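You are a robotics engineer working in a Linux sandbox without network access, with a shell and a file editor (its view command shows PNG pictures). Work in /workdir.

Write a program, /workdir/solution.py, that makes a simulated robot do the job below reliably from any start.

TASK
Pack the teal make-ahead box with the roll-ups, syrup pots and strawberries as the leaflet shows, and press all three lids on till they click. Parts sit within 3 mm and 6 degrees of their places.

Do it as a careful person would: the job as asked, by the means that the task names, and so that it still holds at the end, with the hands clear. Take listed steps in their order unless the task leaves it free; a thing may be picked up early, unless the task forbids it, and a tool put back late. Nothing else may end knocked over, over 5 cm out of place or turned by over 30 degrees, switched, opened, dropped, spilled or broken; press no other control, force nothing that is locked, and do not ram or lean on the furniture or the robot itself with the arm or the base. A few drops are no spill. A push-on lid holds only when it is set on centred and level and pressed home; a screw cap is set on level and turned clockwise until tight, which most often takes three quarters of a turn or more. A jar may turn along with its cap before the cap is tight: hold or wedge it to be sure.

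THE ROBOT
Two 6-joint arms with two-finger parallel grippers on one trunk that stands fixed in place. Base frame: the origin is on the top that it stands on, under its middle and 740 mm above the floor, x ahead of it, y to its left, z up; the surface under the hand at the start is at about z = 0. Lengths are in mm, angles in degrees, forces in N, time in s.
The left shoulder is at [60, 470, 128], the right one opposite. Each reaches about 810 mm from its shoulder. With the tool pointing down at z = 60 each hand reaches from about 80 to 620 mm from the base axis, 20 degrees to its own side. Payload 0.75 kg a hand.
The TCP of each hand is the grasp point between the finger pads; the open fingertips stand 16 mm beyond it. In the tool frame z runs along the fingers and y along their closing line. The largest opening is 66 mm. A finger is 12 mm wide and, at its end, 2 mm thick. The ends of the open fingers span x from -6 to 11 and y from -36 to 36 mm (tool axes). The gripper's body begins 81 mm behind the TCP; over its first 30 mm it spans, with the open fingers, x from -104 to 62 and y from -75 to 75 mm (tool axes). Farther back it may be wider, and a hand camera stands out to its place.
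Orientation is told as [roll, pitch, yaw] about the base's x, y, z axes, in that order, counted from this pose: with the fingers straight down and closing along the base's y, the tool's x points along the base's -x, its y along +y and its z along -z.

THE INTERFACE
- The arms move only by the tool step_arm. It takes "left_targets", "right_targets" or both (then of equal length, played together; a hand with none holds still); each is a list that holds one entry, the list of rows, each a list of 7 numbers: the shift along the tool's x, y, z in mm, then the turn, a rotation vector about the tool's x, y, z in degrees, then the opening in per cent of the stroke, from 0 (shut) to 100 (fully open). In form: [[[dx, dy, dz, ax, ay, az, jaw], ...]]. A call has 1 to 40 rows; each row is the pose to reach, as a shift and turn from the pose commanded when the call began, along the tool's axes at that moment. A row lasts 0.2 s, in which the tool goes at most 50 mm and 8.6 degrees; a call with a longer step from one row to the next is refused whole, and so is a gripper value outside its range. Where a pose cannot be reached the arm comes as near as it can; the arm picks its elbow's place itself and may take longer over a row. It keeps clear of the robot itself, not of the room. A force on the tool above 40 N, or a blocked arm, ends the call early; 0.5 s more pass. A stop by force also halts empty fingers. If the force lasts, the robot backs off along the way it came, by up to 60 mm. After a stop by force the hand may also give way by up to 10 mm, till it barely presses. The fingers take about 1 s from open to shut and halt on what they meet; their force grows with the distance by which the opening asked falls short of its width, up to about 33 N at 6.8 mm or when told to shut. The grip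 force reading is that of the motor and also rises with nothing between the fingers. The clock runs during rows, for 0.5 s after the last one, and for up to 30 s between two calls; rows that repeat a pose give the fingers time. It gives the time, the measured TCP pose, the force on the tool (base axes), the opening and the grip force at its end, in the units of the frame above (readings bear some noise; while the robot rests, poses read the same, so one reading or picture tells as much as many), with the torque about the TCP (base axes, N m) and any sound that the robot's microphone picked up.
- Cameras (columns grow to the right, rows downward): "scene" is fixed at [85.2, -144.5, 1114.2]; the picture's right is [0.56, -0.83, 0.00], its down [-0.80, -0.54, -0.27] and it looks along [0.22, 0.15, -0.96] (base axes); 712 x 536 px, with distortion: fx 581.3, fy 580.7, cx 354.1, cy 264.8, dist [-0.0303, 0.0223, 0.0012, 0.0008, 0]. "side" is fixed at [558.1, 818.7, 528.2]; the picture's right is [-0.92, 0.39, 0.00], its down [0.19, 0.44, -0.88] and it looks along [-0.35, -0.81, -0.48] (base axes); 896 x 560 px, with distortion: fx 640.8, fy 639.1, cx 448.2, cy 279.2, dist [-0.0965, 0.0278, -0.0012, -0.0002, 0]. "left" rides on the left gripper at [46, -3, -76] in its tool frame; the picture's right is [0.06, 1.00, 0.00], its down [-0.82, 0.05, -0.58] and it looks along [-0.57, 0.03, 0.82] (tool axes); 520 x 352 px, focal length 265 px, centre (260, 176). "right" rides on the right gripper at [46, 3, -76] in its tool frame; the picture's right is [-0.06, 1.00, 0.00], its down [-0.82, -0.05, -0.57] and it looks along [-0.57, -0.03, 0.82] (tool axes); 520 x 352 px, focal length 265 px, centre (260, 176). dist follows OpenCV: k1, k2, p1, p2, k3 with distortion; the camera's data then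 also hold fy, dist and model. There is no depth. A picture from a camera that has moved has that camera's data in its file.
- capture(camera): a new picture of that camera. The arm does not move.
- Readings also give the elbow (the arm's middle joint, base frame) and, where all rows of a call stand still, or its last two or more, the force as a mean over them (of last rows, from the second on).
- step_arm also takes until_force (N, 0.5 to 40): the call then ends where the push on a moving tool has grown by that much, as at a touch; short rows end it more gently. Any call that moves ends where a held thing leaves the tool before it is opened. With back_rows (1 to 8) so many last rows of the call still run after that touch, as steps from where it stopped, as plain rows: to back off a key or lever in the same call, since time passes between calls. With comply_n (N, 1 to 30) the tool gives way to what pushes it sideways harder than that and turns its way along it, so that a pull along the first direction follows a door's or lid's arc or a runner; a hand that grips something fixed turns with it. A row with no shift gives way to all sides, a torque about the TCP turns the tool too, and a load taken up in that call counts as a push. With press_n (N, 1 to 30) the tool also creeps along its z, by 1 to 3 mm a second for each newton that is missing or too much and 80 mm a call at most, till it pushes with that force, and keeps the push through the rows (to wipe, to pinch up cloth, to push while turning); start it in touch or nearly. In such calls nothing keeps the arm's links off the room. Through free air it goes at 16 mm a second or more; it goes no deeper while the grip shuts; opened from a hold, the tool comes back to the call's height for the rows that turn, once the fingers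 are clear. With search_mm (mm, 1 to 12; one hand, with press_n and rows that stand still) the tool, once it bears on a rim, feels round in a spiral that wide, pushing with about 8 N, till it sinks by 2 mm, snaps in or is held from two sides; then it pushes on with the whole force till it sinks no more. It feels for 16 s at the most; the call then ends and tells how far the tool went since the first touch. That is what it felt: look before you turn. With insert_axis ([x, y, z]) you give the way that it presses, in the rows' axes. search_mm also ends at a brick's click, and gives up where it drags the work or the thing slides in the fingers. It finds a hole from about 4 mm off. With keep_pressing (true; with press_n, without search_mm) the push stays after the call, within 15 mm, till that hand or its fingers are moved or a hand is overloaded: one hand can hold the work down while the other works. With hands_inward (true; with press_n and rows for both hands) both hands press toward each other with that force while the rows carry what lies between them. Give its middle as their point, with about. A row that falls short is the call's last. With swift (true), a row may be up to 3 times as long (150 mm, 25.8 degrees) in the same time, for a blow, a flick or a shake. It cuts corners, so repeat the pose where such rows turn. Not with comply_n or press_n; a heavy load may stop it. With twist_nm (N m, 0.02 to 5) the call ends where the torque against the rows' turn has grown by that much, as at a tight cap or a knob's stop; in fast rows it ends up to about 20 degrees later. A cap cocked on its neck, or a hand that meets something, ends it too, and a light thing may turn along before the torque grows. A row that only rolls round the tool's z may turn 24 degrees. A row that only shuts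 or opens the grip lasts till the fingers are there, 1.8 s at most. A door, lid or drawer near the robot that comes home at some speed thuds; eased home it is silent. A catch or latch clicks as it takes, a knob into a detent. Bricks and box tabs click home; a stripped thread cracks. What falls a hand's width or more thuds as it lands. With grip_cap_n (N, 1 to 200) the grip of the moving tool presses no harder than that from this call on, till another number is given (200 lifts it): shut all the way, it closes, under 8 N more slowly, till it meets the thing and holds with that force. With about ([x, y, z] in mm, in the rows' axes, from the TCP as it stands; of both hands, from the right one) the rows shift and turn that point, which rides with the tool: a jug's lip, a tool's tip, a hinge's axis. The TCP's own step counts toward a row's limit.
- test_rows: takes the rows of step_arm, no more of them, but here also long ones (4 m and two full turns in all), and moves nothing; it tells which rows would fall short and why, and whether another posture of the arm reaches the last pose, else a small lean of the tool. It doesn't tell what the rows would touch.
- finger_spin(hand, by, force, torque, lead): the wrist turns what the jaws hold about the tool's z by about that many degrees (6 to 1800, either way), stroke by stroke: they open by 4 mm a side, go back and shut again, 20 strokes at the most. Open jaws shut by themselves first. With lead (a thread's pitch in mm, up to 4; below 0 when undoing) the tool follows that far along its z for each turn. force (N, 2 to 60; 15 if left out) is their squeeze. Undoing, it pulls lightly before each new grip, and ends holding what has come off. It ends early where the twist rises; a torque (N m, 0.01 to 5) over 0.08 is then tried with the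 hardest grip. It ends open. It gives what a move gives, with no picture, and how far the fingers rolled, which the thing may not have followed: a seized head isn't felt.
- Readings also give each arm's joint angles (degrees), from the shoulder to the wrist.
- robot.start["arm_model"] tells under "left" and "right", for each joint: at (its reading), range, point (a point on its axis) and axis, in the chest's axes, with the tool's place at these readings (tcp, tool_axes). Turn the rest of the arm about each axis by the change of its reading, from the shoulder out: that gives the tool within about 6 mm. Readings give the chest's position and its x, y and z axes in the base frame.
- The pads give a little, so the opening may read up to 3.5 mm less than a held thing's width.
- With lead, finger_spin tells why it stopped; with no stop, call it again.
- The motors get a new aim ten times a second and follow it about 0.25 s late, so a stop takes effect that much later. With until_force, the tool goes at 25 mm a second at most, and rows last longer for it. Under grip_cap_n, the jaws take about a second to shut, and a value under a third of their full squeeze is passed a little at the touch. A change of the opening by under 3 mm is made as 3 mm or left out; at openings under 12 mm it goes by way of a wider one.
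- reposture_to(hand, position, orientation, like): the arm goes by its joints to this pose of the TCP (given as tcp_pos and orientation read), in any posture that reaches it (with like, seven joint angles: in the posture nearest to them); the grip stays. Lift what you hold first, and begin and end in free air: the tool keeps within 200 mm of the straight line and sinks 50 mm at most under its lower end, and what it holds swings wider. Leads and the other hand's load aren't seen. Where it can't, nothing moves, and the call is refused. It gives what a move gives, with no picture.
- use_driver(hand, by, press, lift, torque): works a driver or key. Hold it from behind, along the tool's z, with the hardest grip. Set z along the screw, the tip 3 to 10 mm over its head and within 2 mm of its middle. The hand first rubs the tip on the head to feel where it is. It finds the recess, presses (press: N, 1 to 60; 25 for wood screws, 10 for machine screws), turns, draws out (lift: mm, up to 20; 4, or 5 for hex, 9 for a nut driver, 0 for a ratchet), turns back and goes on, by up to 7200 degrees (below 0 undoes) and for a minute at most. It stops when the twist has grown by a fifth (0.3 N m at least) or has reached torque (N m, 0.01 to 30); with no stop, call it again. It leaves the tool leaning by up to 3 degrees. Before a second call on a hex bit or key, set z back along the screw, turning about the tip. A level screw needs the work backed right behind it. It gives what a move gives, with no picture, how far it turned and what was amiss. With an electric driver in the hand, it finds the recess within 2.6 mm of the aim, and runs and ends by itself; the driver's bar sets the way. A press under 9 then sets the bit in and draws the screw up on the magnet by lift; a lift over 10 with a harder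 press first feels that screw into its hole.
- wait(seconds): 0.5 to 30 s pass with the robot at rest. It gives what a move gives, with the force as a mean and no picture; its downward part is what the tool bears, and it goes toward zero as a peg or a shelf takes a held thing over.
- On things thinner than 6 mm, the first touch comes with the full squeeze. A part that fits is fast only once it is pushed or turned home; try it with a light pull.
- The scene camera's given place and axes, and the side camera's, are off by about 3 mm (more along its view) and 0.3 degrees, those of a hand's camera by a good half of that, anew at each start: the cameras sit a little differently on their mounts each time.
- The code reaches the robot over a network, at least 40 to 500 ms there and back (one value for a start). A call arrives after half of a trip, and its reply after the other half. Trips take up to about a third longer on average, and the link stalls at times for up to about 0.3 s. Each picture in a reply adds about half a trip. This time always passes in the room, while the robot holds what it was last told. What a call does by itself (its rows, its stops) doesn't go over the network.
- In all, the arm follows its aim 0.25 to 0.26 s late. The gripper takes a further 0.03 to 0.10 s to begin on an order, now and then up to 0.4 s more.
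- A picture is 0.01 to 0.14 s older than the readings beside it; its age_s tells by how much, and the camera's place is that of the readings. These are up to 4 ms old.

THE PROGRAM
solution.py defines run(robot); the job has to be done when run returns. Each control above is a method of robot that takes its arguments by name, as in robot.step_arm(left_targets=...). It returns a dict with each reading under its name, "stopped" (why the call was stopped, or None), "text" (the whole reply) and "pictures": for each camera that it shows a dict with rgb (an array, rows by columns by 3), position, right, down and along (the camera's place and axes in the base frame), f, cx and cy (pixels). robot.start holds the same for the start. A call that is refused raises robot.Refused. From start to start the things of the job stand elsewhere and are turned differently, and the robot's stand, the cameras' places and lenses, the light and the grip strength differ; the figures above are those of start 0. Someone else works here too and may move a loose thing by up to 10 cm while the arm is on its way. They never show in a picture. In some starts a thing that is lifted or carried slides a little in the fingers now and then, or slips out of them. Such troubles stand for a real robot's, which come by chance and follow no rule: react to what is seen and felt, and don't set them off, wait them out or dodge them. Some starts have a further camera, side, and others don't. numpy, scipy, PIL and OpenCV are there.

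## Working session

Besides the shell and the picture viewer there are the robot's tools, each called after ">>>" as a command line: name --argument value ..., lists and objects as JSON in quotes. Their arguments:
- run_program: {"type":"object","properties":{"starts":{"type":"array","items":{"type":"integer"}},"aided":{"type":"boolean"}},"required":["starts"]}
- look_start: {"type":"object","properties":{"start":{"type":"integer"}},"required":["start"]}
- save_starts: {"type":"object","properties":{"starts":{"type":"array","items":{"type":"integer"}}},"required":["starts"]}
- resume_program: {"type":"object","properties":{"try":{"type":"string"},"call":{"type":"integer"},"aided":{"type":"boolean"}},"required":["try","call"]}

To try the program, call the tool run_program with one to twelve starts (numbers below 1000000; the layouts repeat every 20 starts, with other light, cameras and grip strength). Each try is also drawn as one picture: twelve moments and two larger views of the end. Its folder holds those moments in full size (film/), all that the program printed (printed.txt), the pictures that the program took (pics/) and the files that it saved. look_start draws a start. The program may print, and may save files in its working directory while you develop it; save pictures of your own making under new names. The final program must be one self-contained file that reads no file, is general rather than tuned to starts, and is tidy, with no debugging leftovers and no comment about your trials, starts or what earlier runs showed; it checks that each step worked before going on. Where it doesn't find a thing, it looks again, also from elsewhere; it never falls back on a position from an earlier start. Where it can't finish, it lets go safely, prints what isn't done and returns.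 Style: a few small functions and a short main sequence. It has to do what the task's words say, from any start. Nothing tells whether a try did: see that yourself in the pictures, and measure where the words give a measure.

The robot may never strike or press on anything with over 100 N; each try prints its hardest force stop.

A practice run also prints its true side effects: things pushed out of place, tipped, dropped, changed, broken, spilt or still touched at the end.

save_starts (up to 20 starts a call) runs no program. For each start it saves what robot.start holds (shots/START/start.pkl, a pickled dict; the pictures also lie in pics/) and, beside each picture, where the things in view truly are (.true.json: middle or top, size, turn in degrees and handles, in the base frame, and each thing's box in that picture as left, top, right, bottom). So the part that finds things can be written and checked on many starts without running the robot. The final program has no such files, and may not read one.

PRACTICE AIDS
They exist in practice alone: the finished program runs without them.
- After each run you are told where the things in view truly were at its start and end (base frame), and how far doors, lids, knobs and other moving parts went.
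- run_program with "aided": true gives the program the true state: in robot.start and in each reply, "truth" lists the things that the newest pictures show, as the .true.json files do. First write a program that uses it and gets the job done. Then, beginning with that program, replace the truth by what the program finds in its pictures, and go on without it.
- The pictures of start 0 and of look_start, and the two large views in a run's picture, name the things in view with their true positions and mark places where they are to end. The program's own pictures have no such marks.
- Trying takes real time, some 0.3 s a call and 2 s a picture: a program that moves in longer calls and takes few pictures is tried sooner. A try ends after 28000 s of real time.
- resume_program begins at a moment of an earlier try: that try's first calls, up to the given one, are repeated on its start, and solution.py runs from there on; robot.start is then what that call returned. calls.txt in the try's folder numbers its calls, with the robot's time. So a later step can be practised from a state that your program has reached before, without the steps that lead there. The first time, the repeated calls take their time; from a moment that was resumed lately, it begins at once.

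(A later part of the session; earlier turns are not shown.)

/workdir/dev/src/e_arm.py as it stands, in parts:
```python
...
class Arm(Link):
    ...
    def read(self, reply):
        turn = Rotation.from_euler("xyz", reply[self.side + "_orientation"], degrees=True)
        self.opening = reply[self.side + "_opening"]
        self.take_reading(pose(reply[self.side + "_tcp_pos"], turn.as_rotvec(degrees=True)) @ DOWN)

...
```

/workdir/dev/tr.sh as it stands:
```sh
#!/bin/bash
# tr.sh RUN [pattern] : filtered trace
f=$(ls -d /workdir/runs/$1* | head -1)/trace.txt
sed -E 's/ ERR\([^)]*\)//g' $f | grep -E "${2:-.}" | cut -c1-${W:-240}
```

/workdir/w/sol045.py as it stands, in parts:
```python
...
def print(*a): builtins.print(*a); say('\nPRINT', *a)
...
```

```bash
cd /workdir; python3 - <<'E'
import glob,re,collections
c=collections.Counter(); n=0; L=[]
for f in sorted(glob.glob('runs/0*_start*/trace.txt')):
    r=int(f.split('/')[1][:3])
    if r in (46,47,48): continue
    n+=1
    last=''
    for l in open(f):
        if l.startswith('-- '): last=l.strip()
        if l.startswith('PRINT') and ('left the tool' in l or 'not between' in l):
            L.append((f.split('/')[1],last,l.strip()[6:70]))
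for x in L: print(x)
print(n)
E
W=300 dev/tr.sh 049_start127 | grep -e 'LOOK 3[3-8] ' -e 'LOOK 1[12] '| sed 's/.*long divider/long divider/' | cut -c1-200; grep -e 'LOOK 3[3-8] ' runs/049_start127/trace.txt | grep -o 'long divider[^;]*'
```

```text
('019_start13', '-- take strawberry right', 'Setback: stopped in row 4 (right hand): the held thing left the ')
('020_start11', '-- take roll-up left', 'Setback: stopped in row 2 (left hand): the held thing left the t')
('020_start11', '-- recover', 'Stopped: stopped in row 1 (left hand): the held thing left the t')
('020_start13', '-- take roll-up left', 'Setback: stopped in row 2 (left hand): the held thing left the t')
('020_start13', '-- take roll-up left', 'Setback: stopped in row 2 (left hand): the held thing left the t')
('020_start13', '-- take roll-up left', 'Setback: stopped in row 2 (left hand): the held thing left the t')
('020_start13', '-- take strawberry left', 'Setback: stopped in row 2 (left hand): the held thing left the t')
('020_start17', '-- take roll-up left', 'Setback: stopped in row 2 (left hand): the held thing left the t')
('020_start17', '-- take roll-up left', 'Setback: stopped in row 2 (left hand): the held thing left the t')
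('020_start17', '-- take roll-up left', 'Setback: stopped in row 2 (left hand): the held thing left the t')
('020_start17', '-- take roll-up left', 'Setback: stopped in row 2 (left hand): the held thing left the t')
('020_start17', '-- take strawberry left', 'Setback: stopped in row 2 (left hand): the held thing left the t')
('020_start2', '-- take roll-up left', 'Setback: stopped in row 2 (left hand): the held thing left the t')
('020_start2', '-- take roll-up left', 'Setback: stopped in row 2 (left hand): the held thing left the t')
('020_start2', '-- take roll-up left', 'Setback: stopped in row 2 (left hand): the held thing left the t')
('020_start2', '-- take strawberry left', 'Setback: stopped in row 2 (left hand): the held thing left the t')
('020_start2', '-- carry strawberry left', 'Setback: stopped in row 4 (left hand): the held thing left the t')
('020_start2', '-- take strawberry left', 'Setback: stopped in row 2 (left hand): the held thing left the t')
('024_start13', '-- carry rack left', 'Setback: stopped in row 7 (left hand): the held thing left the t')
('024_start13', '-- take strawberry right', 'Setback: stopped in row 4 (right hand): the held thing left the ')
('024_start13', '-- carry strawberry right', 'Setback: stopped in row 5 (right hand): the held thing left the ')
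('025_start14', '-- carry rack left', 'Setback: stopped in row 5 (left hand): the held thing left the t')
('025_start9', '-- grasp syrup pot left', 'Setback: stopped in row 6 (left hand): the held thing left the t')
('026_start14', '-- carry strawberry left', 'Setback: stopped in row 6 (left hand): the held thing left the t')
('026_start14', '-- carry box lid right', 'Setback: stopped in row 5 (right hand): the held thing left the ')
('026_start16', '-- carry strawberry left', 'Setback: stopped in row 15 (left hand): the held thing left the ')
('026_start5', '-- carry rack left', 'Setback: stopped in row 7 (left hand): the held thing left the t')
('029_start55', '-- grasp syrup pot left', 'Setback: stopped in row 6 (left hand): the held thing left the t')
('030_start60', '-- carry syrup pot left', 'Setback: stopped in row 1 (left hand): the held thing left the t')
('030_start60', '-- carry strawberry left', 'Setback: stopped in row 10 (left hand): the held thing left the ')
('030_start65', '-- carry syrup pot left', 'Setback: stopped in row 7 (left hand): the held thing left the t')
('030_start65', '-- carry box lid right', 'Setback: stopped in row 6 (right hand): the held thing left the ')
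('031_start60', '-- recover', 'Stopped: stopped in row 1 (left hand): the held thing left the t')
('031_start65', '-- carry box lid right', 'Setback: stopped in row 12 (right hand): the held thing left the')
('031_start69', '-- carry rack left', 'Setback: stopped in row 7 (left hand): the held thing left the t')
('031_start69', '-- recover', 'Stopped: stopped in row 7 (left hand): the held thing left the t')
('032_start60', '-- grasp strawberry left', 'Setback: stopped in row 4 (left hand): the held thing left the t')
('032_start60', '-- grasp strawberry left', 'Setback: stopped in row 4 (left hand): the held thing left the t')
('032_start60', '-- grasp strawberry left', 'Setback: stopped in row 5 (left hand): the held thing left the t')
('032_start60', '-- grasp strawberry right', 'Setback: stopped in row 4 (right hand): the held thing left the ')
('032_start73', '-- carry strawberry left', 'Setback: stopped in row 10 (left hand): the held thing left the ')
('032_start73', '-- grasp strawberry left', 'Setback: stopped in row 30 (left hand): the held thing left the ')
('039_start88', '-- carry strawberry left', 'Setback: stopped in row 14 (left hand): the held thing left the ')
('039_start93', '-- grasp box lid right', 'Setback: stopped in row 6 (right hand): the held thing left the ')
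('043_start102', '-- carry pot lid right', 'Setback: stopped in row 9 (right hand): the held thing left the ')
('043_start105', '-- grasp roll-up left', 'Setback: the roll-up is not between the fingers')
('043_start85', '-- grasp roll-up left', 'Setback: the roll-up is not between the fingers')
('043_start96', '-- grasp syrup pot left', 'Setback: stopped in row 6 (left hand): the held thing left the t')
('043_start97', '-- grasp long divider left', 'Setback: the long divider is not between the fingers')
('043_start97', '-- grasp long divider left', 'Setback: the long divider is not between the fingers')
('044_start111', '-- grasp pot lid right', 'Setback: the pot lid is not between the fingers')
('044_start114', '-- carry pot lid right', 'Setback: stopped in row 5 (right hand): the held thing left the ')
('045_start120', '-- carry strawberry left', 'Setback: stopped in row 16 (left hand): the held thing left the ')
('045_start120', '-- grasp strawberry left', 'Setback: stopped in row 4 (left hand): the held thing left the t')
('045_start120', '-- grasp strawberry left', 'Setback: the strawberry is not between the fingers')
('045_start123', '-- carry roll-up left', 'Setback: stopped in row 7 (left hand): the held thing left the t')
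('045_start125', '-- grasp roll-up left', 'Setback: the roll-up is not between the fingers')
('045_start88', '-- grasp rack left', 'Setback: stopped in row 6 (left hand): the held thing left the t')
('049_start127', '-- carry box left', 'Setback: stopped in row 7 (left hand): the held thing left the t')
('049_start127', '-- carry long divider right', 'Setback: the long divider is not between the fingers')
('049_start129', '-- carry strawberry left', 'Setback: stopped in row 29 (left hand): the held thing left the ')
('049_start137', '-- grasp pot lid right', 'Setback: the pot lid is not between the fingers')
179
long divider d[-2.5  3.2  0.  -0.   0.   0.1]; short divider d[-0.5  3.4  0.  -0.   0.  -0. ]
long divider; short divider d[-2.1  0.4  0.1  0.   0.  -0. ]; syrup pot; pot lid <1.00/0.98/5 1.00/0.98/3> d[-6.  -9.9  0.   0.   0.   0. ]
long divider <0.68/0.68/0 0.70/0.70/0>
long divider <0.63/0.64/1 0.63/0.64/0>
long divider <0.54/0.57/0 0.56/0.58/0>
long divider <0.62/0.65/1 0.61/0.63/1>
long divider ?? <0.41/0.44/0 0.41/0.46/1 0.43/0.47/1>
long divider <0.51/0.48/6 0.70/0.68/14> d[ 0.9  0.2 -1.2  0.  -1.6 -0. ]
long divider <0.68/0.68/0 0.70/0.70/0> ERR(-2.6 15.2 0.5|-0.1)
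long divider <0.63/0.64/1 0.63/0.64/0> ERR(-2.6 15.1 0.5|-0.1)
long divider <0.54/0.57/0 0.56/0.58/0> ERR(-2.6 15.0 0.6|-0.1)
long divider <0.62/0.65/1 0.61/0.63/1> ERR(-3.1 14.9 1.3|-0.3)
long divider ?? <0.41/0.44/0 0.41/0.46/1 0.43/0.47/1>
long divider <0.51/0.48/6 0.70/0.68/14> d[ 0.9  0.2 -1.2  0.  -1.6 -0. ] ERR(16.2 -1.7 1.3|-0.8)
```

```bash
cd /workdir; python3 dev/lv.py 049_start127 33-36 2 1.3
```

```text
(no output)
```

View /workdir/w/s.png

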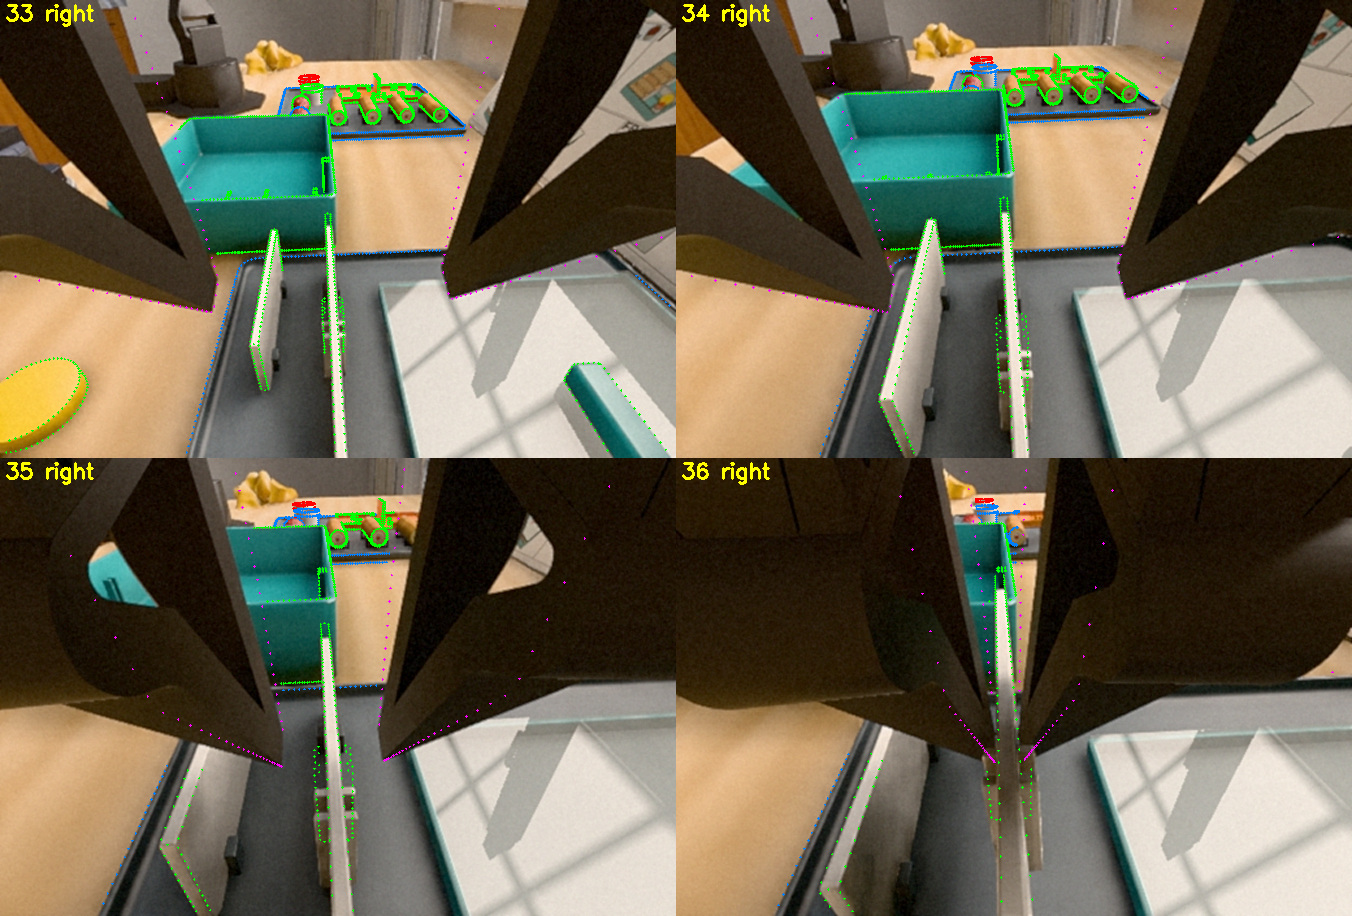

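```bash
cd /workdir; grep -e 'LOOK [0-9] ' -e 'LOOK 1[0-2] ' runs/049_start127/trace.txt | grep -o -e 'LOOK [0-9]* #[0-9]* [a-z]*' -e '[A-Z ]*long divider[^;]*' -e '[A-Z ]*short divider[^;]*' -e 'box lid[^;]*' | paste -sd' ' | sed 's/LOOK/\nLOOK/g' | cut -c1-400; cat dev/src/b_vision.py
```

```text
LOOK 1 #7 scene box lid (418.6 -207.5 4.3 | 90.4 tilt 0.0)  SOUGHT long divider (285.8 -141.7 4.3 | 90.3 tilt 0.0)  SOUGHT short divider (246.0 -117.8 4.3 | 90.5 tilt 0.0) 
LOOK 2 #9 left 
LOOK 3 #11 left 
LOOK 4 #13 left 
LOOK 5 #15 left 
LOOK 6 #17 left 
LOOK 7 #20 right 
LOOK 8 #22 right 
LOOK 9 #24 right 
LOOK 10 #26 right 
LOOK 11 #28 right box lid d[-9.   3.5 -0.1 -0.  -0.  -0.2]  long divider d[-2.5  3.2  0.  -0.   0.   0.1] ERR(-0.4 15.8 0.3|0.4)  short divider d[-0.5  3.4  0.  -0.   0.  -0. ] ERR(-0.5 6.6 0.3|0.5) 
LOOK 12 #31 right  long divider ERR(-1.6 16.5 0.4|0.1)  short divider d[-2.1  0.4  0.1  0.   0.  -0. ] ERR(-1.5 5.7 0.4|0.2)


# ---------------------------------------------------------------- pictures

GRAZE = 0.3
WOOD = np.array([190, 152, 110])
WOOD_RANGE = ((18, 46), (0.25, 0.58), (60, 252))
SHINE_RANGE = ((-99, 999), (-1, 0.28), (150, 999))


def in_range(image, bounds):
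    """From 0 to 1: whether colours lie within soft bounds of hue, saturation and value."""
    hsv = cv2.cvtColor(image.astype(np.float32), cv2.COLOR_RGB2HSV)
    hsv[..., 0] = (hsv[..., 0] + 60) % 360 - 60
    low, high = np.array(bounds, float).T
    return np.clip(np.minimum(hsv - low, high - hsv) / (4, 0.12, 50) + 0.5, 0, 1).prod(-1)


class View:
    """A picture without distortion."""

    def __init__(self, picture):
        rgb = picture["rgb"]
        self.focal = picture["f"]
        self.centre = np.array([picture["cx"], picture["cy"]]) - 0.5
        if picture.get("dist") is not None:
            u, v = self.centre
            given = np.array([[self.focal, 0, u], [0, picture["fy"], v], [0, 0, 1]])
            ideal = np.array([[self.focal, 0, u], [0, self.focal, v], [0, 0, 1]])
            rgb = cv2.undistort(rgb, given, np.array(picture["dist"], float), None, ideal)
        self.image = cv2.GaussianBlur(rgb.astype(np.float32), (0, 0), 0.6)
        self.size = np.array(rgb.shape[1::-1])
        turn = Rotation.from_matrix(np.c_[picture["right"], picture["down"], picture["along"]])
        self.told_pose = pose(picture["position"], turn.as_rotvec(degrees=True))

    def pixels(self, points):
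        return points[..., :2] / points[..., 2:] * self.focal + self.centre

    def rays(self, pixels):
        return np.c_[(pixels - self.centre) / self.focal, np.ones(len(pixels))]

    def holds(self, pixels):
        return ((pixels > 3) & (pixels < self.size - 4)).all(-1)

    def colours(self, pixels):
        return cv2.remap(self.image, pixels.astype(np.float32), None, cv2.INTER_LINEAR,
                         borderMode=cv2.BORDER_REPLICATE)

    @cached_property
    def balance(self):
        """The gains that undo light and colour cast, with the table top as a white card."""
        wood = in_range(self.image, WOOD_RANGE) > 0.5
        return WOOD / np.median(self.image[wood], axis=0) if wood.mean() > 0.03 else 1


class Outline:
    """The edges of a shape that a view shows, given the shape's pose T in the camera."""

    def __init__(self, view, shape, T, covers=()):
        points, turn = carried(T, shape.points), T[:3, :3]
        rays = points @ turn / norm(points, axis=1, keepdims=True)
        a, b = -(shape.face_a * rays).sum(1), -(shape.face_b * rays).sum(1)
        drawn = np.where(shape.sharp, (a > 0) | (b > 0), a * b < 0)
        # A broad face at a grazing angle mirrors what lies beyond it, so its far edge does not show.
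        mirror = (np.maximum(a, b) < GRAZE) & np.where(a > b, shape.broad_a, shape.broad_b)
        i = np.flatnonzero(drawn & ~mirror & (points[:, 2] > 20))
        i = i[view.holds(view.pixels(points[i]))]
        for cover, place, grow in [*covers, (shape, T, -0.1)]:
            i = i[cover.depth(place, points[i] / points[i, 2:], grow) > points[i, 2] - 0.3]
        points, self.index = points[i], i
        self.pixels, self.play = view.pixels(points), 0.3 * view.focal / points[:, 2]
        step = view.pixels(points + 0.1 * shape.along[i] @ turn.T) - self.pixels + 1e-9
        self.tangent = step / norm(step, axis=1, keepdims=True)
        self.normal = self.tangent @ [[0, 1], [-1, 0]]
        inside = [np.isfinite(shape.depth(T, view.rays(self.pixels + s * self.normal))) for s in (0.6, -0.6)]
        self.normal[inside[0]] *= -1
        self.outer = inside[0] != inside[1]
        self.weight = np.minimum(10 * norm(step, axis=1) * shape.length[i], 6) * np.where(self.outer, 1, 0.3)
        pull = np.c_[self.normal, -(self.normal * points[:, :2]).sum(1) / points[:, 2]]
        pull = pull * view.focal / points[:, 2:] @ turn
        self.slopes = np.c_[pull, np.radians(np.cross(shape.points[i], pull))]

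    def evidence(self, view, tints, reach):
        """Where edges cross each sample's normal, and how much each looks like the shape's."""
        steps = np.arange(-2 * reach - 6, 2 * reach + 7) / 2
        line = self.pixels[:, None] + steps[:, None] * self.normal[:, None]
        strips = [view.colours(line + s * self.tangent[:, None]) for s in (-1, 0, 1)]
        colour = sum(strips) / 3
        scale = ndimage.uniform_filter1d(colour.mean(2), 9, axis=1) + 40
        change = norm(np.roll(colour, -1, 1) - np.roll(colour, 1, 1), axis=2) / scale
        sideways = norm(strips[2] - strips[0], axis=2) / scale / 2
        before, after = np.roll(change, 1, 1), np.roll(change, -1, 1)
        peak = (change > before) & (change >= after) & (abs(steps) <= reach)
        offset = steps + peak * 0.25 * (before - after) / np.minimum(before - 2 * change + after, -1e-6)
        hues = np.array([tint(colour) for tint in tints])
        drop = np.clip((np.roll(hues, 4, 2) - np.roll(hues, -4, 2)).max(0), -0.2, 0.8)
        likeness = np.where(self.outer[:, None], 0.2 + drop, 0.6)
        return offset, peak * likeness * change ** 2 / (change ** 2 + 4 * sideways ** 2 + 0.04 ** 2)


def best_guess(outline, strength, doubt, reach):
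    """The step of pose, among those that the doubt allows, that lays most samples on edges."""
    random = np.random.default_rng(0)
    rows, middle = np.arange(len(strength))[:, None], strength.shape[1] // 2
    mean, spread, firmness = np.zeros(6), doubt, inv(doubt)
    for blur in np.geomspace(max(reach / 5, 1.5), 0.8, 6):
        field = np.minimum(ndimage.gaussian_filter1d(strength, 2 * blur, axis=1) * 5 * blur, 1)
        guesses = random.multivariate_normal(mean, spread, 600, check_valid="ignore")
        columns = np.clip(np.rint(2 * outline.slopes @ guesses.T).astype(int) + middle, 0, 2 * middle)
        score = 0.1 * outline.weight @ field[rows, columns] - 0.5 * (guesses @ firmness * guesses).sum(1)
        best = guesses[np.argsort(score)[-30:]]
        mean, spread = best[-8:].mean(0), 1.5 * np.cov(best.T)
    return mean


Fit = namedtuple("Fit", "pose information pull share score length surprise")


def match(view, shape, tints, T, doubt, covers=()):
    """Lays a shape on its edges, starting from T with the covariance doubt.

    Gives the pose, the information and the pull that the edges have on it, and how much
    they confirm of the silhouette (share) and of the whole length of edges in view (score);
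    None if little is in view.
    """
    expected, firmness = T, inv(doubt)
    for stage in range(4):
        outline = Outline(view, shape, T, covers)
        if outline.weight.sum() < 25:
            return None
        J = outline.slopes
        if stage == 0:
            reach = int(np.clip(3 * np.sqrt(np.percentile((J @ doubt * J).sum(1), 80)), 3, 60))
            T = nudged(T, best_guess(outline, outline.evidence(view, tints, reach)[1], doubt, reach))
            continue
        offset, strength = outline.evidence(view, tints, 7)
        step, so_far = np.zeros(6), twist(inv(expected) @ T)
        for blur in np.geomspace(2.5 / stage, 0.6, 6):
            miss, width = offset - (J @ step)[:, None], np.hypot(blur, outline.play)
            vote = strength * np.exp(-0.5 * (miss / width[:, None]) ** 2)
            total = vote.sum(1)
            weight = outline.weight * total / (total + 0.15) / (15 * width ** 2)
            information = J.T @ (J * weight[:, None])
            pull = J.T @ (weight * (vote * miss).sum(1) / (total + 1e-9))
            step += np.linalg.solve(information + firmness, pull - firmness @ (so_far + step))
        T = nudged(T, step)
    confirmed = np.minimum(total / np.where(outline.outer, 0.6, 0.45), 1)
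    share, score = (np.average(confirmed, weights=outline.weight * k + 1e-6) for k in (outline.outer, 1))
    shift = twist(inv(expected) @ T)
    return Fit(T, information, firmness @ shift, share, score, outline.weight.sum(), shift @ firmness @ shift)


def dullness(view, shape, T):
    """How much of the top edge of a plate at T fails to shine white."""
    half, _, top = shape.bounds[-1]
    pixels = view.pixels(carried(T, block(np.linspace(6 - half, half - 6, 25), (-1.5, 0, 1.5), [top])))
    shine = in_range(view.colours(pixels.reshape(25, 3, 2)) * view.balance, SHINE_RANGE).max(1)
    return 1 - np.average(shine, weights=view.holds(pixels[1::3]) + 1e-6)


CELL = 2.5
TABLE = np.stack(np.meshgrid(np.arange(-40, 600, CELL), np.arange(-620, 660, CELL), indexing="ij"), -1)
OPEN_TABLE = (TABLE[..., 0] < 540) & (norm(TABLE, axis=2) > 130)


def footprint(solids, yaw):
    """A pattern that is positive under the solids and negative round them."""
    corners = [carried(level(yaw=yaw), solid)[:, 1::-1] / CELL for solid in solids]
    half = int(abs(np.vstack(corners)).max()) + 7

    def filled(groups):
        mask = np.zeros((2 * half + 1, 2 * half + 1), np.uint8)
        for points in groups:
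            cv2.fillConvexPoly(mask, cv2.convexHull(np.rint((points + half) * 8).astype(np.int32)), 1, shift=3)
        return mask

    inside, distance = filled(corners), ndimage.distance_transform_edt(1 - filled([np.vstack(corners)]))
    round_it = (distance > 1) & (distance < 5)
    return (inside / inside.sum() - round_it / round_it.sum()).astype(np.float32)


def roundness(plan, radius):
    """Up to 1: how much of a circle round each cell the edges of a picture follow."""
    slopes = cv2.Sobel(plan, -1, 1, 0) + 1j * cv2.Sobel(plan, -1, 0, 1)
    edges = (slopes ** 2).sum(-1)
    edges /= abs(edges) + (0.5 * plan.mean(-1) + 20) ** 2
    steps = np.arange(-12, 13) * CELL
    ways = steps + 1j * steps[:, None]
    ring = np.exp(-((abs(ways) - radius) / CELL) ** 2 - 2j * np.angle(ways))
    return fftconvolve(edges, ring / abs(ring).sum(), "same").real


def likely_places(view, camera, kind):
    """Where a kind of thing stands out in its colour or by its round rim: (x, y, yaw), the likeliest first."""
    solids = kind.solids[:kind.coloured]
    corners = np.vstack(solids)
    likeness = np.max([in_range(view.image * view.balance, colour) for colour in kind.colours], axis=0)
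    layers, plans = np.dstack([kind.tints[0](view.image), likeness]).astype(np.float32), []
    for z in [kind.top] if kind.rim else np.linspace(corners[:, 2].min(), corners[:, 2].max(), 5)[2:]:
        seen = carried(inv(camera), np.dstack([TABLE, np.full(TABLE.shape[:2], z + 3 - kind.bottom)]))
        pixels = view.pixels(np.maximum(seen, (-np.inf, -np.inf, 1))).astype(np.float32)
        plans.append(cv2.remap(layers, pixels, None, cv2.INTER_LINEAR, borderMode=cv2.BORDER_REPLICATE))
    plan = np.mean(plans, axis=0)
    yaws = [0] if len(kind.turns) > 2 else np.arange(0, 180, np.degrees(5 / abs(corners[:, :2]).max()))
    patterns = [footprint(solids, yaw) for yaw in yaws]
    coloured = plan[..., 1] * (view.holds(pixels) & OPEN_TABLE)
    scores = np.array([cv2.filter2D(coloured, -1, pattern.clip(0)) for pattern in patterns])
    if kind.rim:
        scores = (roundness(view.colours(pixels), kind.rim) - 0.4) * np.clip(2.5 * scores, 0, 1)
    else:
        scores *= [cv2.filter2D(plan.sum(-1), -1, pattern) for pattern in patterns]
    best, room = scores.max(0), max(13, int(np.ptp(corners[:, :2], axis=0).min() / CELL))
    peaks = np.argwhere((best == ndimage.maximum_filter(best, room)) & (best > 0.04))
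    peaks = sorted(map(tuple, peaks), key=lambda cell: -best[cell])
    return [(*TABLE[i, j], yaws[scores[:, i, j].argmax()]) for i, j in peaks]
```

```bash
cd /workdir; cat dev/rebuild.py; cat dev/dbg.py; python3 - <<'E'
import glob,re
rows=[]
for f in sorted(glob.glob('runs/04[3459]_start*/trace.txt')+glob.glob('runs/03[79]_start*/trace.txt')):
    lines=open(f).read().split('\n')
    for kind in ('long divider','short divider'):
        for i,l in enumerate(lines):
            if l.startswith('-- grasp '+kind):
                looks=[x for x in lines[i-8:i] if x.startswith('LOOK')]
                sc=[re.search(kind+r' (?:\?\? |NO )?<([^>]*)>[^;]*ERR\(([^)]*)\)',x) for x in looks]
                sc=[m for m in sc if m]
                g=[x for x in lines[i:i+8] if 'grip_cap' in x]
                if sc and g: rows.append((float(sc[-1].group(1).split()[-1].split('/')[1]),f.split('/')[1],kind,[m.group(1) for m in sc],sc[-1].group(2),re.search(r' o([\d.]+)',g[0]).group(1)))
                break
rows.sort()
for r in rows[:25]: print(r)
print(len(rows))
E
```

```text
import sys; _b=sys.argv[1:]; sys.argv=['x']; exec(open('/workdir/dev/scene.py').read().split("if __name__=='__main__'")[0]); args=_b
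def rebuild(log,l):
    fake=Fake(log); room=Room(fake); room.belief.doubt*=0.002
    for s,arm in room.arms.items():
        P,o,ang,err,mount=l['arms'][s]; arm.errors=err; arm.opening=o; arm.take_reading(joint_frames(s,ang)[-1]); room.cameras[s].pose=mount
    if l['name']=='scene': room.cameras['scene'].pose=l['cam']
    for n,T,side,ok in l['things']:
        t=next(t for t in room.things if t.kind.name==n and not t.known)
        t.rest(T,t.kind.doubt(1,.5,.3),room.arms[side] if side else None); t.known=True; t.ok=ok
    fake.capture=lambda camera: {'pictures':{camera:picture(l)}}
    return room
def runs(pats):
    seen=set()
    for pat in pats:
        for f in sorted(glob.glob(f'/workdir/runs/{pat}*/log.pkl')):
            run=f.split('/')[-2]; st=run.split('start')[1]
            if st not in seen: seen.add(st); yield run
def truths(l,kind): return [u for u in l['truth'] or [] if NAMES.get(u['name']) is kind]


# ================================================================ development only
import os, pickle, time, builtins, traceback
np.set_printoptions(precision=2, suppress=True, linewidth=200)
NAMES = {'make-ahead box': BOX, 'long divider': LONG, 'short divider': SHORT, 'roll-up rack': RACK, 'french toast roll-up': ROLL,
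         'syrup pot': POT, 'syrup pot lid': CAP, 'garnish strawberry': BERRY, 'make-ahead box lid': LID}
DBG = dict(n=0, log=[], fits=[], truth=None, room=None, calls=0, reply=None)
LOGF = open(os.environ.get('TRACE', 'trace.txt'), 'w')
def say(*a, **k): builtins.print(*a, file=LOGF, **k); LOGF.flush()
def print(*a): builtins.print(*a); say('\nPRINT', *a)
def truth_of(r):
    t = r.get('truth')
    return None if t is None else (t['things'] if isinstance(t, dict) else t)
def true_pose(t):
    k = NAMES[t['name']]
    return level(t['centre'][0], t['centre'][1], t['centre'][2] - (k.top + k.bottom) / 2, t['yaw'])
def show(T): return '(%.1f %.1f %.1f | %.1f tilt %.1f)' % (*T[:3, 3], heading(T), np.degrees(np.arccos(min(1, abs(T[2, 2])))))
def packed(r):
    r = dict(r); r['pictures'] = {n: {**p, 'rgb': cv2.imencode('.png', p['rgb'][:, :, ::-1])[1]} for n, p in r.get('pictures', {}).items()}
    return r
class Spy:
    def __init__(s, r): s.r = r; s.Refused = r.Refused; s.start = r.start; DBG['log'].append(dict(kind='start', r=packed(r.start)))
    def step_arm(s, **k):
        DBG['calls'] += 1; DBG['reply'] = r = s.r.step_arm(**k); DBG['log'].append(dict(kind='step', k=k, r=packed(r))); return r
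    def capture(s, camera):
        DBG['calls'] += 1; r = s.r.capture(camera=camera); DBG['truth'] = truth_of(r); q = packed(r); DBG['pic'] = q['pictures'][camera]
        DBG['log'].append(dict(kind='capture', camera=camera, r=q)); return r
_send = Arm.send
def send(self, aims, **o):
    try: _send(self, aims, **o)
    finally:
        r = DBG['reply']; s = self.side
        extra = [l for l in r['text'].split('\n') if l and not l.startswith(('left_', 'right_', 'chest', 'clock', 'stops so far', 'left joints', 'right joints'))]
        say(f"\n  #{DBG['calls']} t={r['clock']:.0f} {s[0]} {show(self.pose)} o{self.opening} F{r[s + '_contact_force']} g{r[s + '_grasp_force']}", o or '', r['stopped'] or '', extra or '', end='')
        DBG['log'].append(dict(kind='move', side=s, r={k: v for k, v in r.items() if k not in ('pictures', 'truth')}, aim=self.aim, way=self.way.copy(), pose=self.pose))
Arm.send = send
_move = Arm.move
def move(self, *goals, **o):
    _move(self, *goals, **o); say(' miss', self.miss(goals[-1]).round(1), end=''); DBG['log'][-1]['goal'] = goals[-1]; DBG['log'][-1]['opt'] = o
Arm.move = move
_measure = Room.measure
_fit = Room.fit
def fit(self, *a):
    f = _fit(self, *a); DBG.setdefault('each', []).append(f); return f
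Room.fit = fit
def measure(self, shot, thing, slacks=()):
    DBG['each'] = []; before = thing.place(); ok = _measure(self, shot, thing, slacks)
    each = ' '.join('-' if f is None else '%.2f/%.2f/%.0f' % (f.share, f.score, f.surprise) for f in DBG['each'])
    if ok is not None or slacks or DBG['each'][0]: DBG['fits'].append((thing, ok, twist(inv(before) @ thing.place()), each if slacks or not ok else ''))
    return ok
Room.measure = measure
def record(self, name):
    cam = self.cameras[name]
    jpg = DBG['pic']['rgb']
    DBG['log'].append(dict(kind='look', n=DBG['n'], name=name, png=jpg, pic={k: v for k, v in DBG['pic'].items() if k != 'rgb'}, cam=cam.place(), truth=DBG['truth'],
                           things=[(t.kind.name, t.place(), t.parent.side if isinstance(t.parent, Arm) else None, {f[0]: f[1] for f in DBG['fits']}.get(t)) for t in self.known()],
                           arms={s: (a.place(), a.opening, a.angles, a.errors, self.cameras[s].pose) for s, a in self.arms.items()}))
_look = Room.look
def look(self, name, *a, **k):
    DBG['fits'] = []; t0 = time.process_time(); lost = [t for t in a if not t.known]; out = _look(self, name, *a, **k); DBG['n'] += 1
    cam = self.cameras[name]; txt = []
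    for thing, ok, d, focus in DBG['fits']:
        s = f"{thing.kind.name}{'' if ok else ' NO' if ok is not None else ' ??'}" + (f' <{focus}>' if focus else '')
        if abs(d).max() > 1.2: s += ' d' + str(d.round(1))
        c = [true_pose(t) for t in DBG['truth'] or [] if NAMES.get(t['name']) is thing.kind]
        if c and ok:
            P = thing.place(); T = min(c, key=lambda T: norm(T[:3, 3] - P[:3, 3])); e = P[:3, 3] - T[:3, 3]
            y = 0 if thing.kind.turns is ROUND else wrap(heading(P) - heading(T), 360 / len(thing.kind.turns))
            if abs(e).max() > 3 or abs(y) > 2.5: s += ' ERR(%.1f %.1f %.1f|%.1f)' % (*e, y)
        if s != thing.kind.name: txt.append(s)
    txt += [f"SOUGHT {t.kind.name} {show(t.place()) if t.known else 'MISSING'}" for t in lost]
    say(f"\nLOOK {DBG['n']} #{DBG['calls']} {name} {time.process_time() - t0:.1f}s:", '; '.join(txt), end='')
    record(self, name)
    return out
Room.look = look
_cal = Room.calibrate_arm
def cal(self, arm):
    DBG['fits'] = []; scores = []; f0 = Room.fit
    def spy(s, *a): f = f0(s, *a); scores.append('-' if f is None else '%.2f/%.2f/%.0f' % (f.share, f.score, f.surprise)); return f
    Room.fit = spy
    try: ok = _cal(self, arm)
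    finally: Room.fit = f0
    DBG['n'] += 1; say(f"\nLOOK {DBG['n']} #{DBG['calls']} {arm.side} 0s: CAL <{ok} {' '.join(scores)}>", end=''); record(self, arm.side)
    return ok
Room.calibrate_arm = cal
def _wrap(name):
    f = globals()[name]
    def g(*a, **k):
        say(f"\n-- {name}", *[x.kind.name for x in a if isinstance(x, (Seat, Thing))], *[x.side for x in a if isinstance(x, Arm)], end='')
        return f(*a, **k)
    globals()[name] = g
for _n in ('fill', 'approach', 'grasp', 'shift', 'carry', 'insert', 'let_go', 'press', 'recover'): _wrap(_n)
_lower = lower
def lower(room, arm, seat, turn, height):
    _lower(room, arm, seat, turn, height); say(' OFF', seat.offset().round(1), end='')
_filled = Seat.filled
def filled(self, margin=0):
    ok = _filled(self, margin)
    if margin and ok: return ok
    say(f"\nCHECK {self.kind.name} {ok} offset {self.offset()} tries {self.tries} rel {twist(inv(self.place()) @ self.thing.place()).round(1)}", end='')
    B = [true_pose(t) for t in DBG['truth'] or [] if t['name'] == 'make-ahead box']
    c = [t for t in DBG['truth'] or [] if NAMES.get(t['name']) is self.kind]
    if B and c and self.base and self.tries:
        t = min(c, key=lambda t: norm(t['centre'] - self.thing.place()[:3, 3])); say(' TRUE in box', show(inv(B[0]) @ true_pose(t)), t['tilt'], end='')
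    return ok
Seat.filled = filled
_run = run
def run(robot):
    try: _run(Spy(robot))
    except Exception: print(traceback.format_exc())
    finally: pickle.dump(DBG['log'], open(os.environ.get('LOG', 'log.pkl'), 'wb'))
(0.61, '043_start97', 'long divider', ['0.02/0.02/0 0.51/0.55/4 0.65/0.64/3', '0.67/0.61/1 0.67/0.61/2'], '113.4 440.4 0.5|88.1', '0.0')
(0.64, '049_start127', 'long divider', ['0.68/0.68/0 0.70/0.70/0', '0.63/0.64/1 0.63/0.64/0'], '-2.6 15.1 0.5|-0.1', '7.0')
(0.65, '044_start117', 'long divider', ['0.77/0.77/0 0.77/0.77/0', '0.63/0.64/3 0.63/0.65/3'], '4.0 2.2 0.0|0.6', '11.3')
(0.65, '049_start136', 'long divider', ['0.60/0.55/1 0.62/0.57/0', '0.64/0.66/1 0.62/0.65/0'], '-4.8 -2.2 0.5|-0.5', '11.2')
(0.69, '049_start139', 'long divider', ['0.78/0.78/3 0.75/0.75/0', '0.62/0.62/1 0.70/0.69/1'], '9.3 13.3 0.4|0.5', '10.8')
(0.71, '044_start113', 'long divider', ['0.68/0.62/6 0.75/0.65/0', '0.80/0.72/1 0.79/0.71/0'], '-3.7 -5.9 0.5|-0.5', '11.2')
(0.72, '037_start77', 'long divider', ['0.86/0.86/5 0.88/0.88/0', '0.71/0.71/4 0.71/0.72/2'], '3.7 1.8 0.1|0.3', '11.2')
(0.73, '037_start73', 'long divider', ['0.64/0.62/1 0.67/0.63/0', '0.81/0.73/0 0.81/0.73/0'], '-3.1 -4.3 0.5|-0.3', '11.2')
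(0.73, '037_start82', 'long divider', ['0.74/0.75/1 0.71/0.72/0', '0.67/0.72/0 0.68/0.73/0'], '5.9 -2.2 0.4|-0.2', '11.3')
(0.73, '044_start109', 'long divider', ['0.79/0.79/0 0.79/0.79/0', '0.63/0.67/0 0.70/0.73/2'], '-0.9 -8.3 0.4|0.0', '11.2')
(0.74, '044_start97', 'long divider', ['0.94/0.93/2 0.93/0.93/2', '0.70/0.73/10 0.71/0.74/9'], '5.8 1.9 0.0|0.6', '11.2')
(0.74, '045_start116', 'long divider', ['0.65/0.63/1 0.65/0.63/0', '0.71/0.74/2 0.72/0.74/2'], '-4.0 -2.1 0.5|-0.3', '11.2')
(0.76, '039_start87', 'long divider', ['0.76/0.77/0 0.76/0.76/0', '0.74/0.76/1 0.74/0.76/0'], '-3.9 -3.3 0.3|-0.5', '11.1')
(0.76, '045_start122', 'long divider', ['0.86/0.87/0 0.86/0.87/0', '0.73/0.76/1 0.72/0.76/0'], '5.4 0.2 0.4|-0.2', '11.2')
(0.77, '043_start102', 'long divider', ['0.83/0.84/0 0.83/0.84/0', '0.75/0.77/0 0.75/0.77/0'], '5.2 0.6 0.5|-0.2', '11.2')
(0.8, '044_start110', 'long divider', ['0.82/0.82/2 0.81/0.81/1', '0.81/0.79/1 0.82/0.80/1'], '-5.7 -1.4 0.5|-0.0', '11.2')
(0.8, '049_start135', 'long divider', ['0.69/0.69/0 0.78/0.78/2', '0.68/0.64/0 0.85/0.80/2'], '5.4 -0.1 0.4|-0.2', '11.2')
(0.8, '049_start136', 'short divider', ['0.81/0.81/0 0.81/0.81/0', '0.86/0.81/0 0.86/0.80/0'], '-4.7 -1.4 0.3|-0.3', '2.9')
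(0.82, '049_start137', 'long divider', ['0.96/0.96/0 0.96/0.96/0', '0.81/0.82/6 0.82/0.82/6'], '4.0 0.5 0.0|0.3', '10.9')
(0.83, '045_start124', 'long divider', ['0.93/0.93/1 0.90/0.91/0', '0.85/0.83/2 0.85/0.83/0'], '8.0 2.6 0.5|0.1', '11.0')
(0.83, '049_start142', 'long divider', ['0.81/0.82/0 0.81/0.82/0', '0.81/0.83/0 0.82/0.83/0'], '4.5 0.4 0.4|-0.1', '11.2')
(0.85, '039_start90', 'long divider', ['0.86/0.85/1 0.86/0.85/0', '0.89/0.85/1 0.89/0.85/0'], '-6.4 -0.3 0.4|0.0', '11.2')
(0.85, '043_start104', 'long divider', ['0.89/0.88/0 0.89/0.88/0', '0.84/0.84/1 0.84/0.85/0'], '6.0 -0.6 0.3|-0.1', '11.0')
(0.86, '043_start98', 'long divider', ['0.84/0.80/1 0.84/0.80/0', '0.86/0.86/1 0.86/0.86/0'], '-3.4 2.1 0.3|-0.7', '11.2')
(0.87, '044_start115', 'long divider', ['0.87/0.82/0 0.87/0.82/0', '0.85/0.86/1 0.86/0.87/0'], '4.5 -0.7 0.3|0.1', '11.0')
79
```

```bash
cd /workdir; python3 - <<'E'
import re
rows=[]
for l in open('/workdir/w/rel.txt'):
    m=re.findall(r'\(([-\d.]+) ([-\d.]+) ([-\d.]+) \| ([-\d.]+) tilt ([\d.]+)\) o([\d.]+) F\[([-\d.]+), ([-\d.]+), ([-\d.]+)\]',l)
    if len(m)==2: rows.append((float(m[0][2]),float(m[0][5]),float(m[1][5])))
rows.sort()
print(' '.join('%.1f:%.1f>%.1f'%r for r in rows[45:]))
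E
for k in roll-up 'syrup pot' 'pot lid' rack 'long divider'; do echo $k; for r in runs/049_start13*; do grep -A2 -e "-- let_go $k" $r/trace.txt | grep -o ' o[0-9.]*' | paste -sd' '; done | head -5; done
```

```text
27.2:44.6>46.6 27.3:41.8>47.4 27.3:43.0>47.2 27.3:43.0>47.4 27.3:43.2>47.0 27.3:43.6>47.5 27.4:42.1>46.4 27.4:43.5>47.6 27.5:42.1>49.3 27.5:42.2>46.4 27.5:43.2>47.3 27.6:42.7>47.0 27.6:43.7>49.3 27.6:43.8>49.4 27.6:43.9>47.3 27.7:42.8>47.3 27.7:42.9>46.7 27.7:43.2>46.5 27.7:43.3>47.4 27.7:43.4>47.3 27.8:42.8>47.4 27.8:43.0>47.5 28.0:42.4>49.4 28.0:42.8>47.3 28.1:42.6>47.2 28.1:43.0>46.8 28.1:43.7>46.8 28.1:44.3>48.6 28.2:42.5>47.0 28.2:43.3>49.1 28.2:44.0>48.5 28.2:44.2>49.4 28.3:43.2>47.4 28.5:42.9>46.5 28.5:44.9>49.3 28.6:46.0>46.4 28.7:44.2>48.4 28.8:42.9>49.4 28.9:47.3>47.4 29.0:42.9>48.8 29.0:44.8>49.2 29.2:43.8>49.4 29.3:41.0>47.0 29.3:46.4>46.8 29.4:44.1>47.1 29.4:45.0>46.6 29.6:44.0>48.7 29.6:46.6>46.6 29.6:46.6>46.8 29.7:46.4>46.8 29.7:46.9>47.1 29.7:47.4>47.4 29.8:44.9>49.1 29.8:47.2>47.2 29.9:46.5>46.5 29.9:46.7>46.7 30.1:47.3>47.3 30.2:44.2>46.5 30.2:47.1>47.5 30.3:41.0>46.6 30.4:44.9>49.3 30.5:46.6>46.6 30.6:46.8>46.9 30.7:47.3>47.3 30.8:46.8>46.9 30.8:47.3>47.3 30.9:46.6>47.0 30.9:47.4>47.4 31.0:46.6>46.6 31.2:46.5>46.5 31.3:46.6>46.6 31.3:47.3>47.3 31.3:47.9>52.0 31.3:48.6>48.6 31.5:46.6>46.6 31.5:46.7>46.7 31.7:46.8>46.8 31.7:47.1>47.1 31.7:49.1>49.1 31.9:47.8>48.0 32.1:47.2>47.2 32.2:46.4>46.4 32.3:47.0>47.0 32.5:47.0>47.0 32.6:46.9>46.9 32.7:47.2>47.2 32.8:47.4>47.4 32.9:47.1>47.1 33.1:46.9>46.9 33.2:46.8>46.8 33.2:49.2>49.2 33.7:46.8>46.8 34.0:47.4>47.4 34.0:47.5>47.5 35.0:46.9>46.9
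roll-up
 o34.4  o34.4  o34.5  o34.5  o29.4  o29.4  o29.5  o29.5
 o34.6  o34.6  o34.6  o34.6  o29.6  o29.6  o29.6  o29.6
 o27.9  o31.7  o34.4  o34.6  o35.3  o37.3  o29.5  o29.5  o31.1  o31.3
 o31.1  o31.1  o34.6  o34.6  o29.9  o29.9  o29.2  o29.2
 o34.3  o34.3  o34.7  o34.7  o30.0  o30.0  o30.0  o30.0
syrup pot
 o51.3  o51.3  o51.4  o51.4
 o48.3  o48.3  o50.5  o50.5
 o47.7  o47.7  o50.6  o50.6
 o51.3  o51.3  o51.5  o51.5
 o51.5  o51.5  o51.5  o51.5
pot lid
 o53.5  o53.5  o59.7  o59.7
 o60.0  o60.0  o59.7  o59.7
 o52.0  o52.0  o59.6  o59.6
 o57.4  o57.4  o51.7  o51.7
 o51.9  o51.9  o56.9  o56.9
rack
 o19.2  o19.2
 o19.4  o19.4  o19.4  o19.4
 o19.3  o19.3  o19.3  o19.3  o19.3  o19.3  o19.3  o19.3  o19.3  o19.3
 o19.1  o19.1
 o19.1  o19.1
long divider
 o28.2  o28.2
 o28.1  o28.1
 o28.3  o28.3
 o28.1  o28.1
 o28.1  o28.1
```

```bash
cd /workdir; python3 - <<'E'
import glob,re,numpy as np
rows=[]
for f in sorted(glob.glob('runs/04[3459]_start*/trace.txt')+glob.glob('runs/039_start*/trace.txt')):
    lines=open(f).read().split('\n'); mode=None
    for i,l in enumerate(lines):
        if l.startswith('-- insert straw'): mode='ins'
        if l.startswith('-- shift straw'): mode='shift'
        if l.startswith('-- let_go strawberry box'):
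            m=re.search(r'\(([-\d.]+) ([-\d.]+) ([-\d.]+) \| ([-\d.]+) tilt ([\d.]+)\) o([\d.]+)',lines[i+1])
            c=next((x for x in lines[i:i+16] if x.startswith('CHECK strawberry') and 'TRUE' in x),None)
            if m and c:
                t=re.search(r'TRUE in box \(([-\d.]+) ([-\d.]+) ([-\d.]+) \| ([-\d.]+) tilt [\d.]+\) ([-\d.]+)',c)
                x,y,z,yaw,tilt=map(float,t.groups())
                rows.append((mode,float(m.group(3)),float(m.group(6)),x-36.1,abs(y)-47,yaw-90,tilt,'True' in c.split('offset')[0]))
for mode in ('ins','shift'):
    for lo,hi in ((20,26.5),(26.5,27.5),(27.5,28.5),(28.5,29.5),(29.5,31),(31,40)):
        R=np.array([r[1:] for r in rows if r[0]==mode and lo<=r[1]<hi],float)
        if len(R): print(mode,lo,hi,len(R),'ok %.2f'%R[:,-1].mean(),'miss',np.percentile(np.hypot(R[:,2],R[:,3]),[50,80]).round(1),'yaw',np.percentile(abs(R[:,4]),[50,80,100]).round(1),'tilt',np.percentile(R[:,5],[50,80]).round(0))
E
```

```text
ins 20 26.5 16 ok 0.88 miss [1.6 2.2] yaw [ 1.  2. 15.] tilt [0. 0.]
ins 26.5 27.5 42 ok 0.95 miss [1.3 1.7] yaw [1. 1. 3.] tilt [0. 0.]
ins 27.5 28.5 30 ok 0.97 miss [1.2 1.7] yaw [1. 1. 3.] tilt [0. 0.]
ins 28.5 29.5 14 ok 0.79 miss [1.6 3. ] yaw [ 1.  2. 24.] tilt [ 0. 10.]
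ins 29.5 31 7 ok 0.86 miss [1.  1.8] yaw [1.  1.8 2. ] tilt [0. 0.]
ins 31 40 1 ok 0.00 miss [5.7 5.7] yaw [7. 7. 7.] tilt [29. 29.]
shift 28.5 29.5 1 ok 1.00 miss [0.1 0.1] yaw [3. 3. 3.] tilt [0. 0.]
shift 29.5 31 9 ok 0.67 miss [2.3 4. ] yaw [ 1.   5.8 14. ] tilt [29. 29.]
shift 31 40 9 ok 0.67 miss [2.9 4. ] yaw [ 8. 15. 19.] tilt [29. 39.]
```

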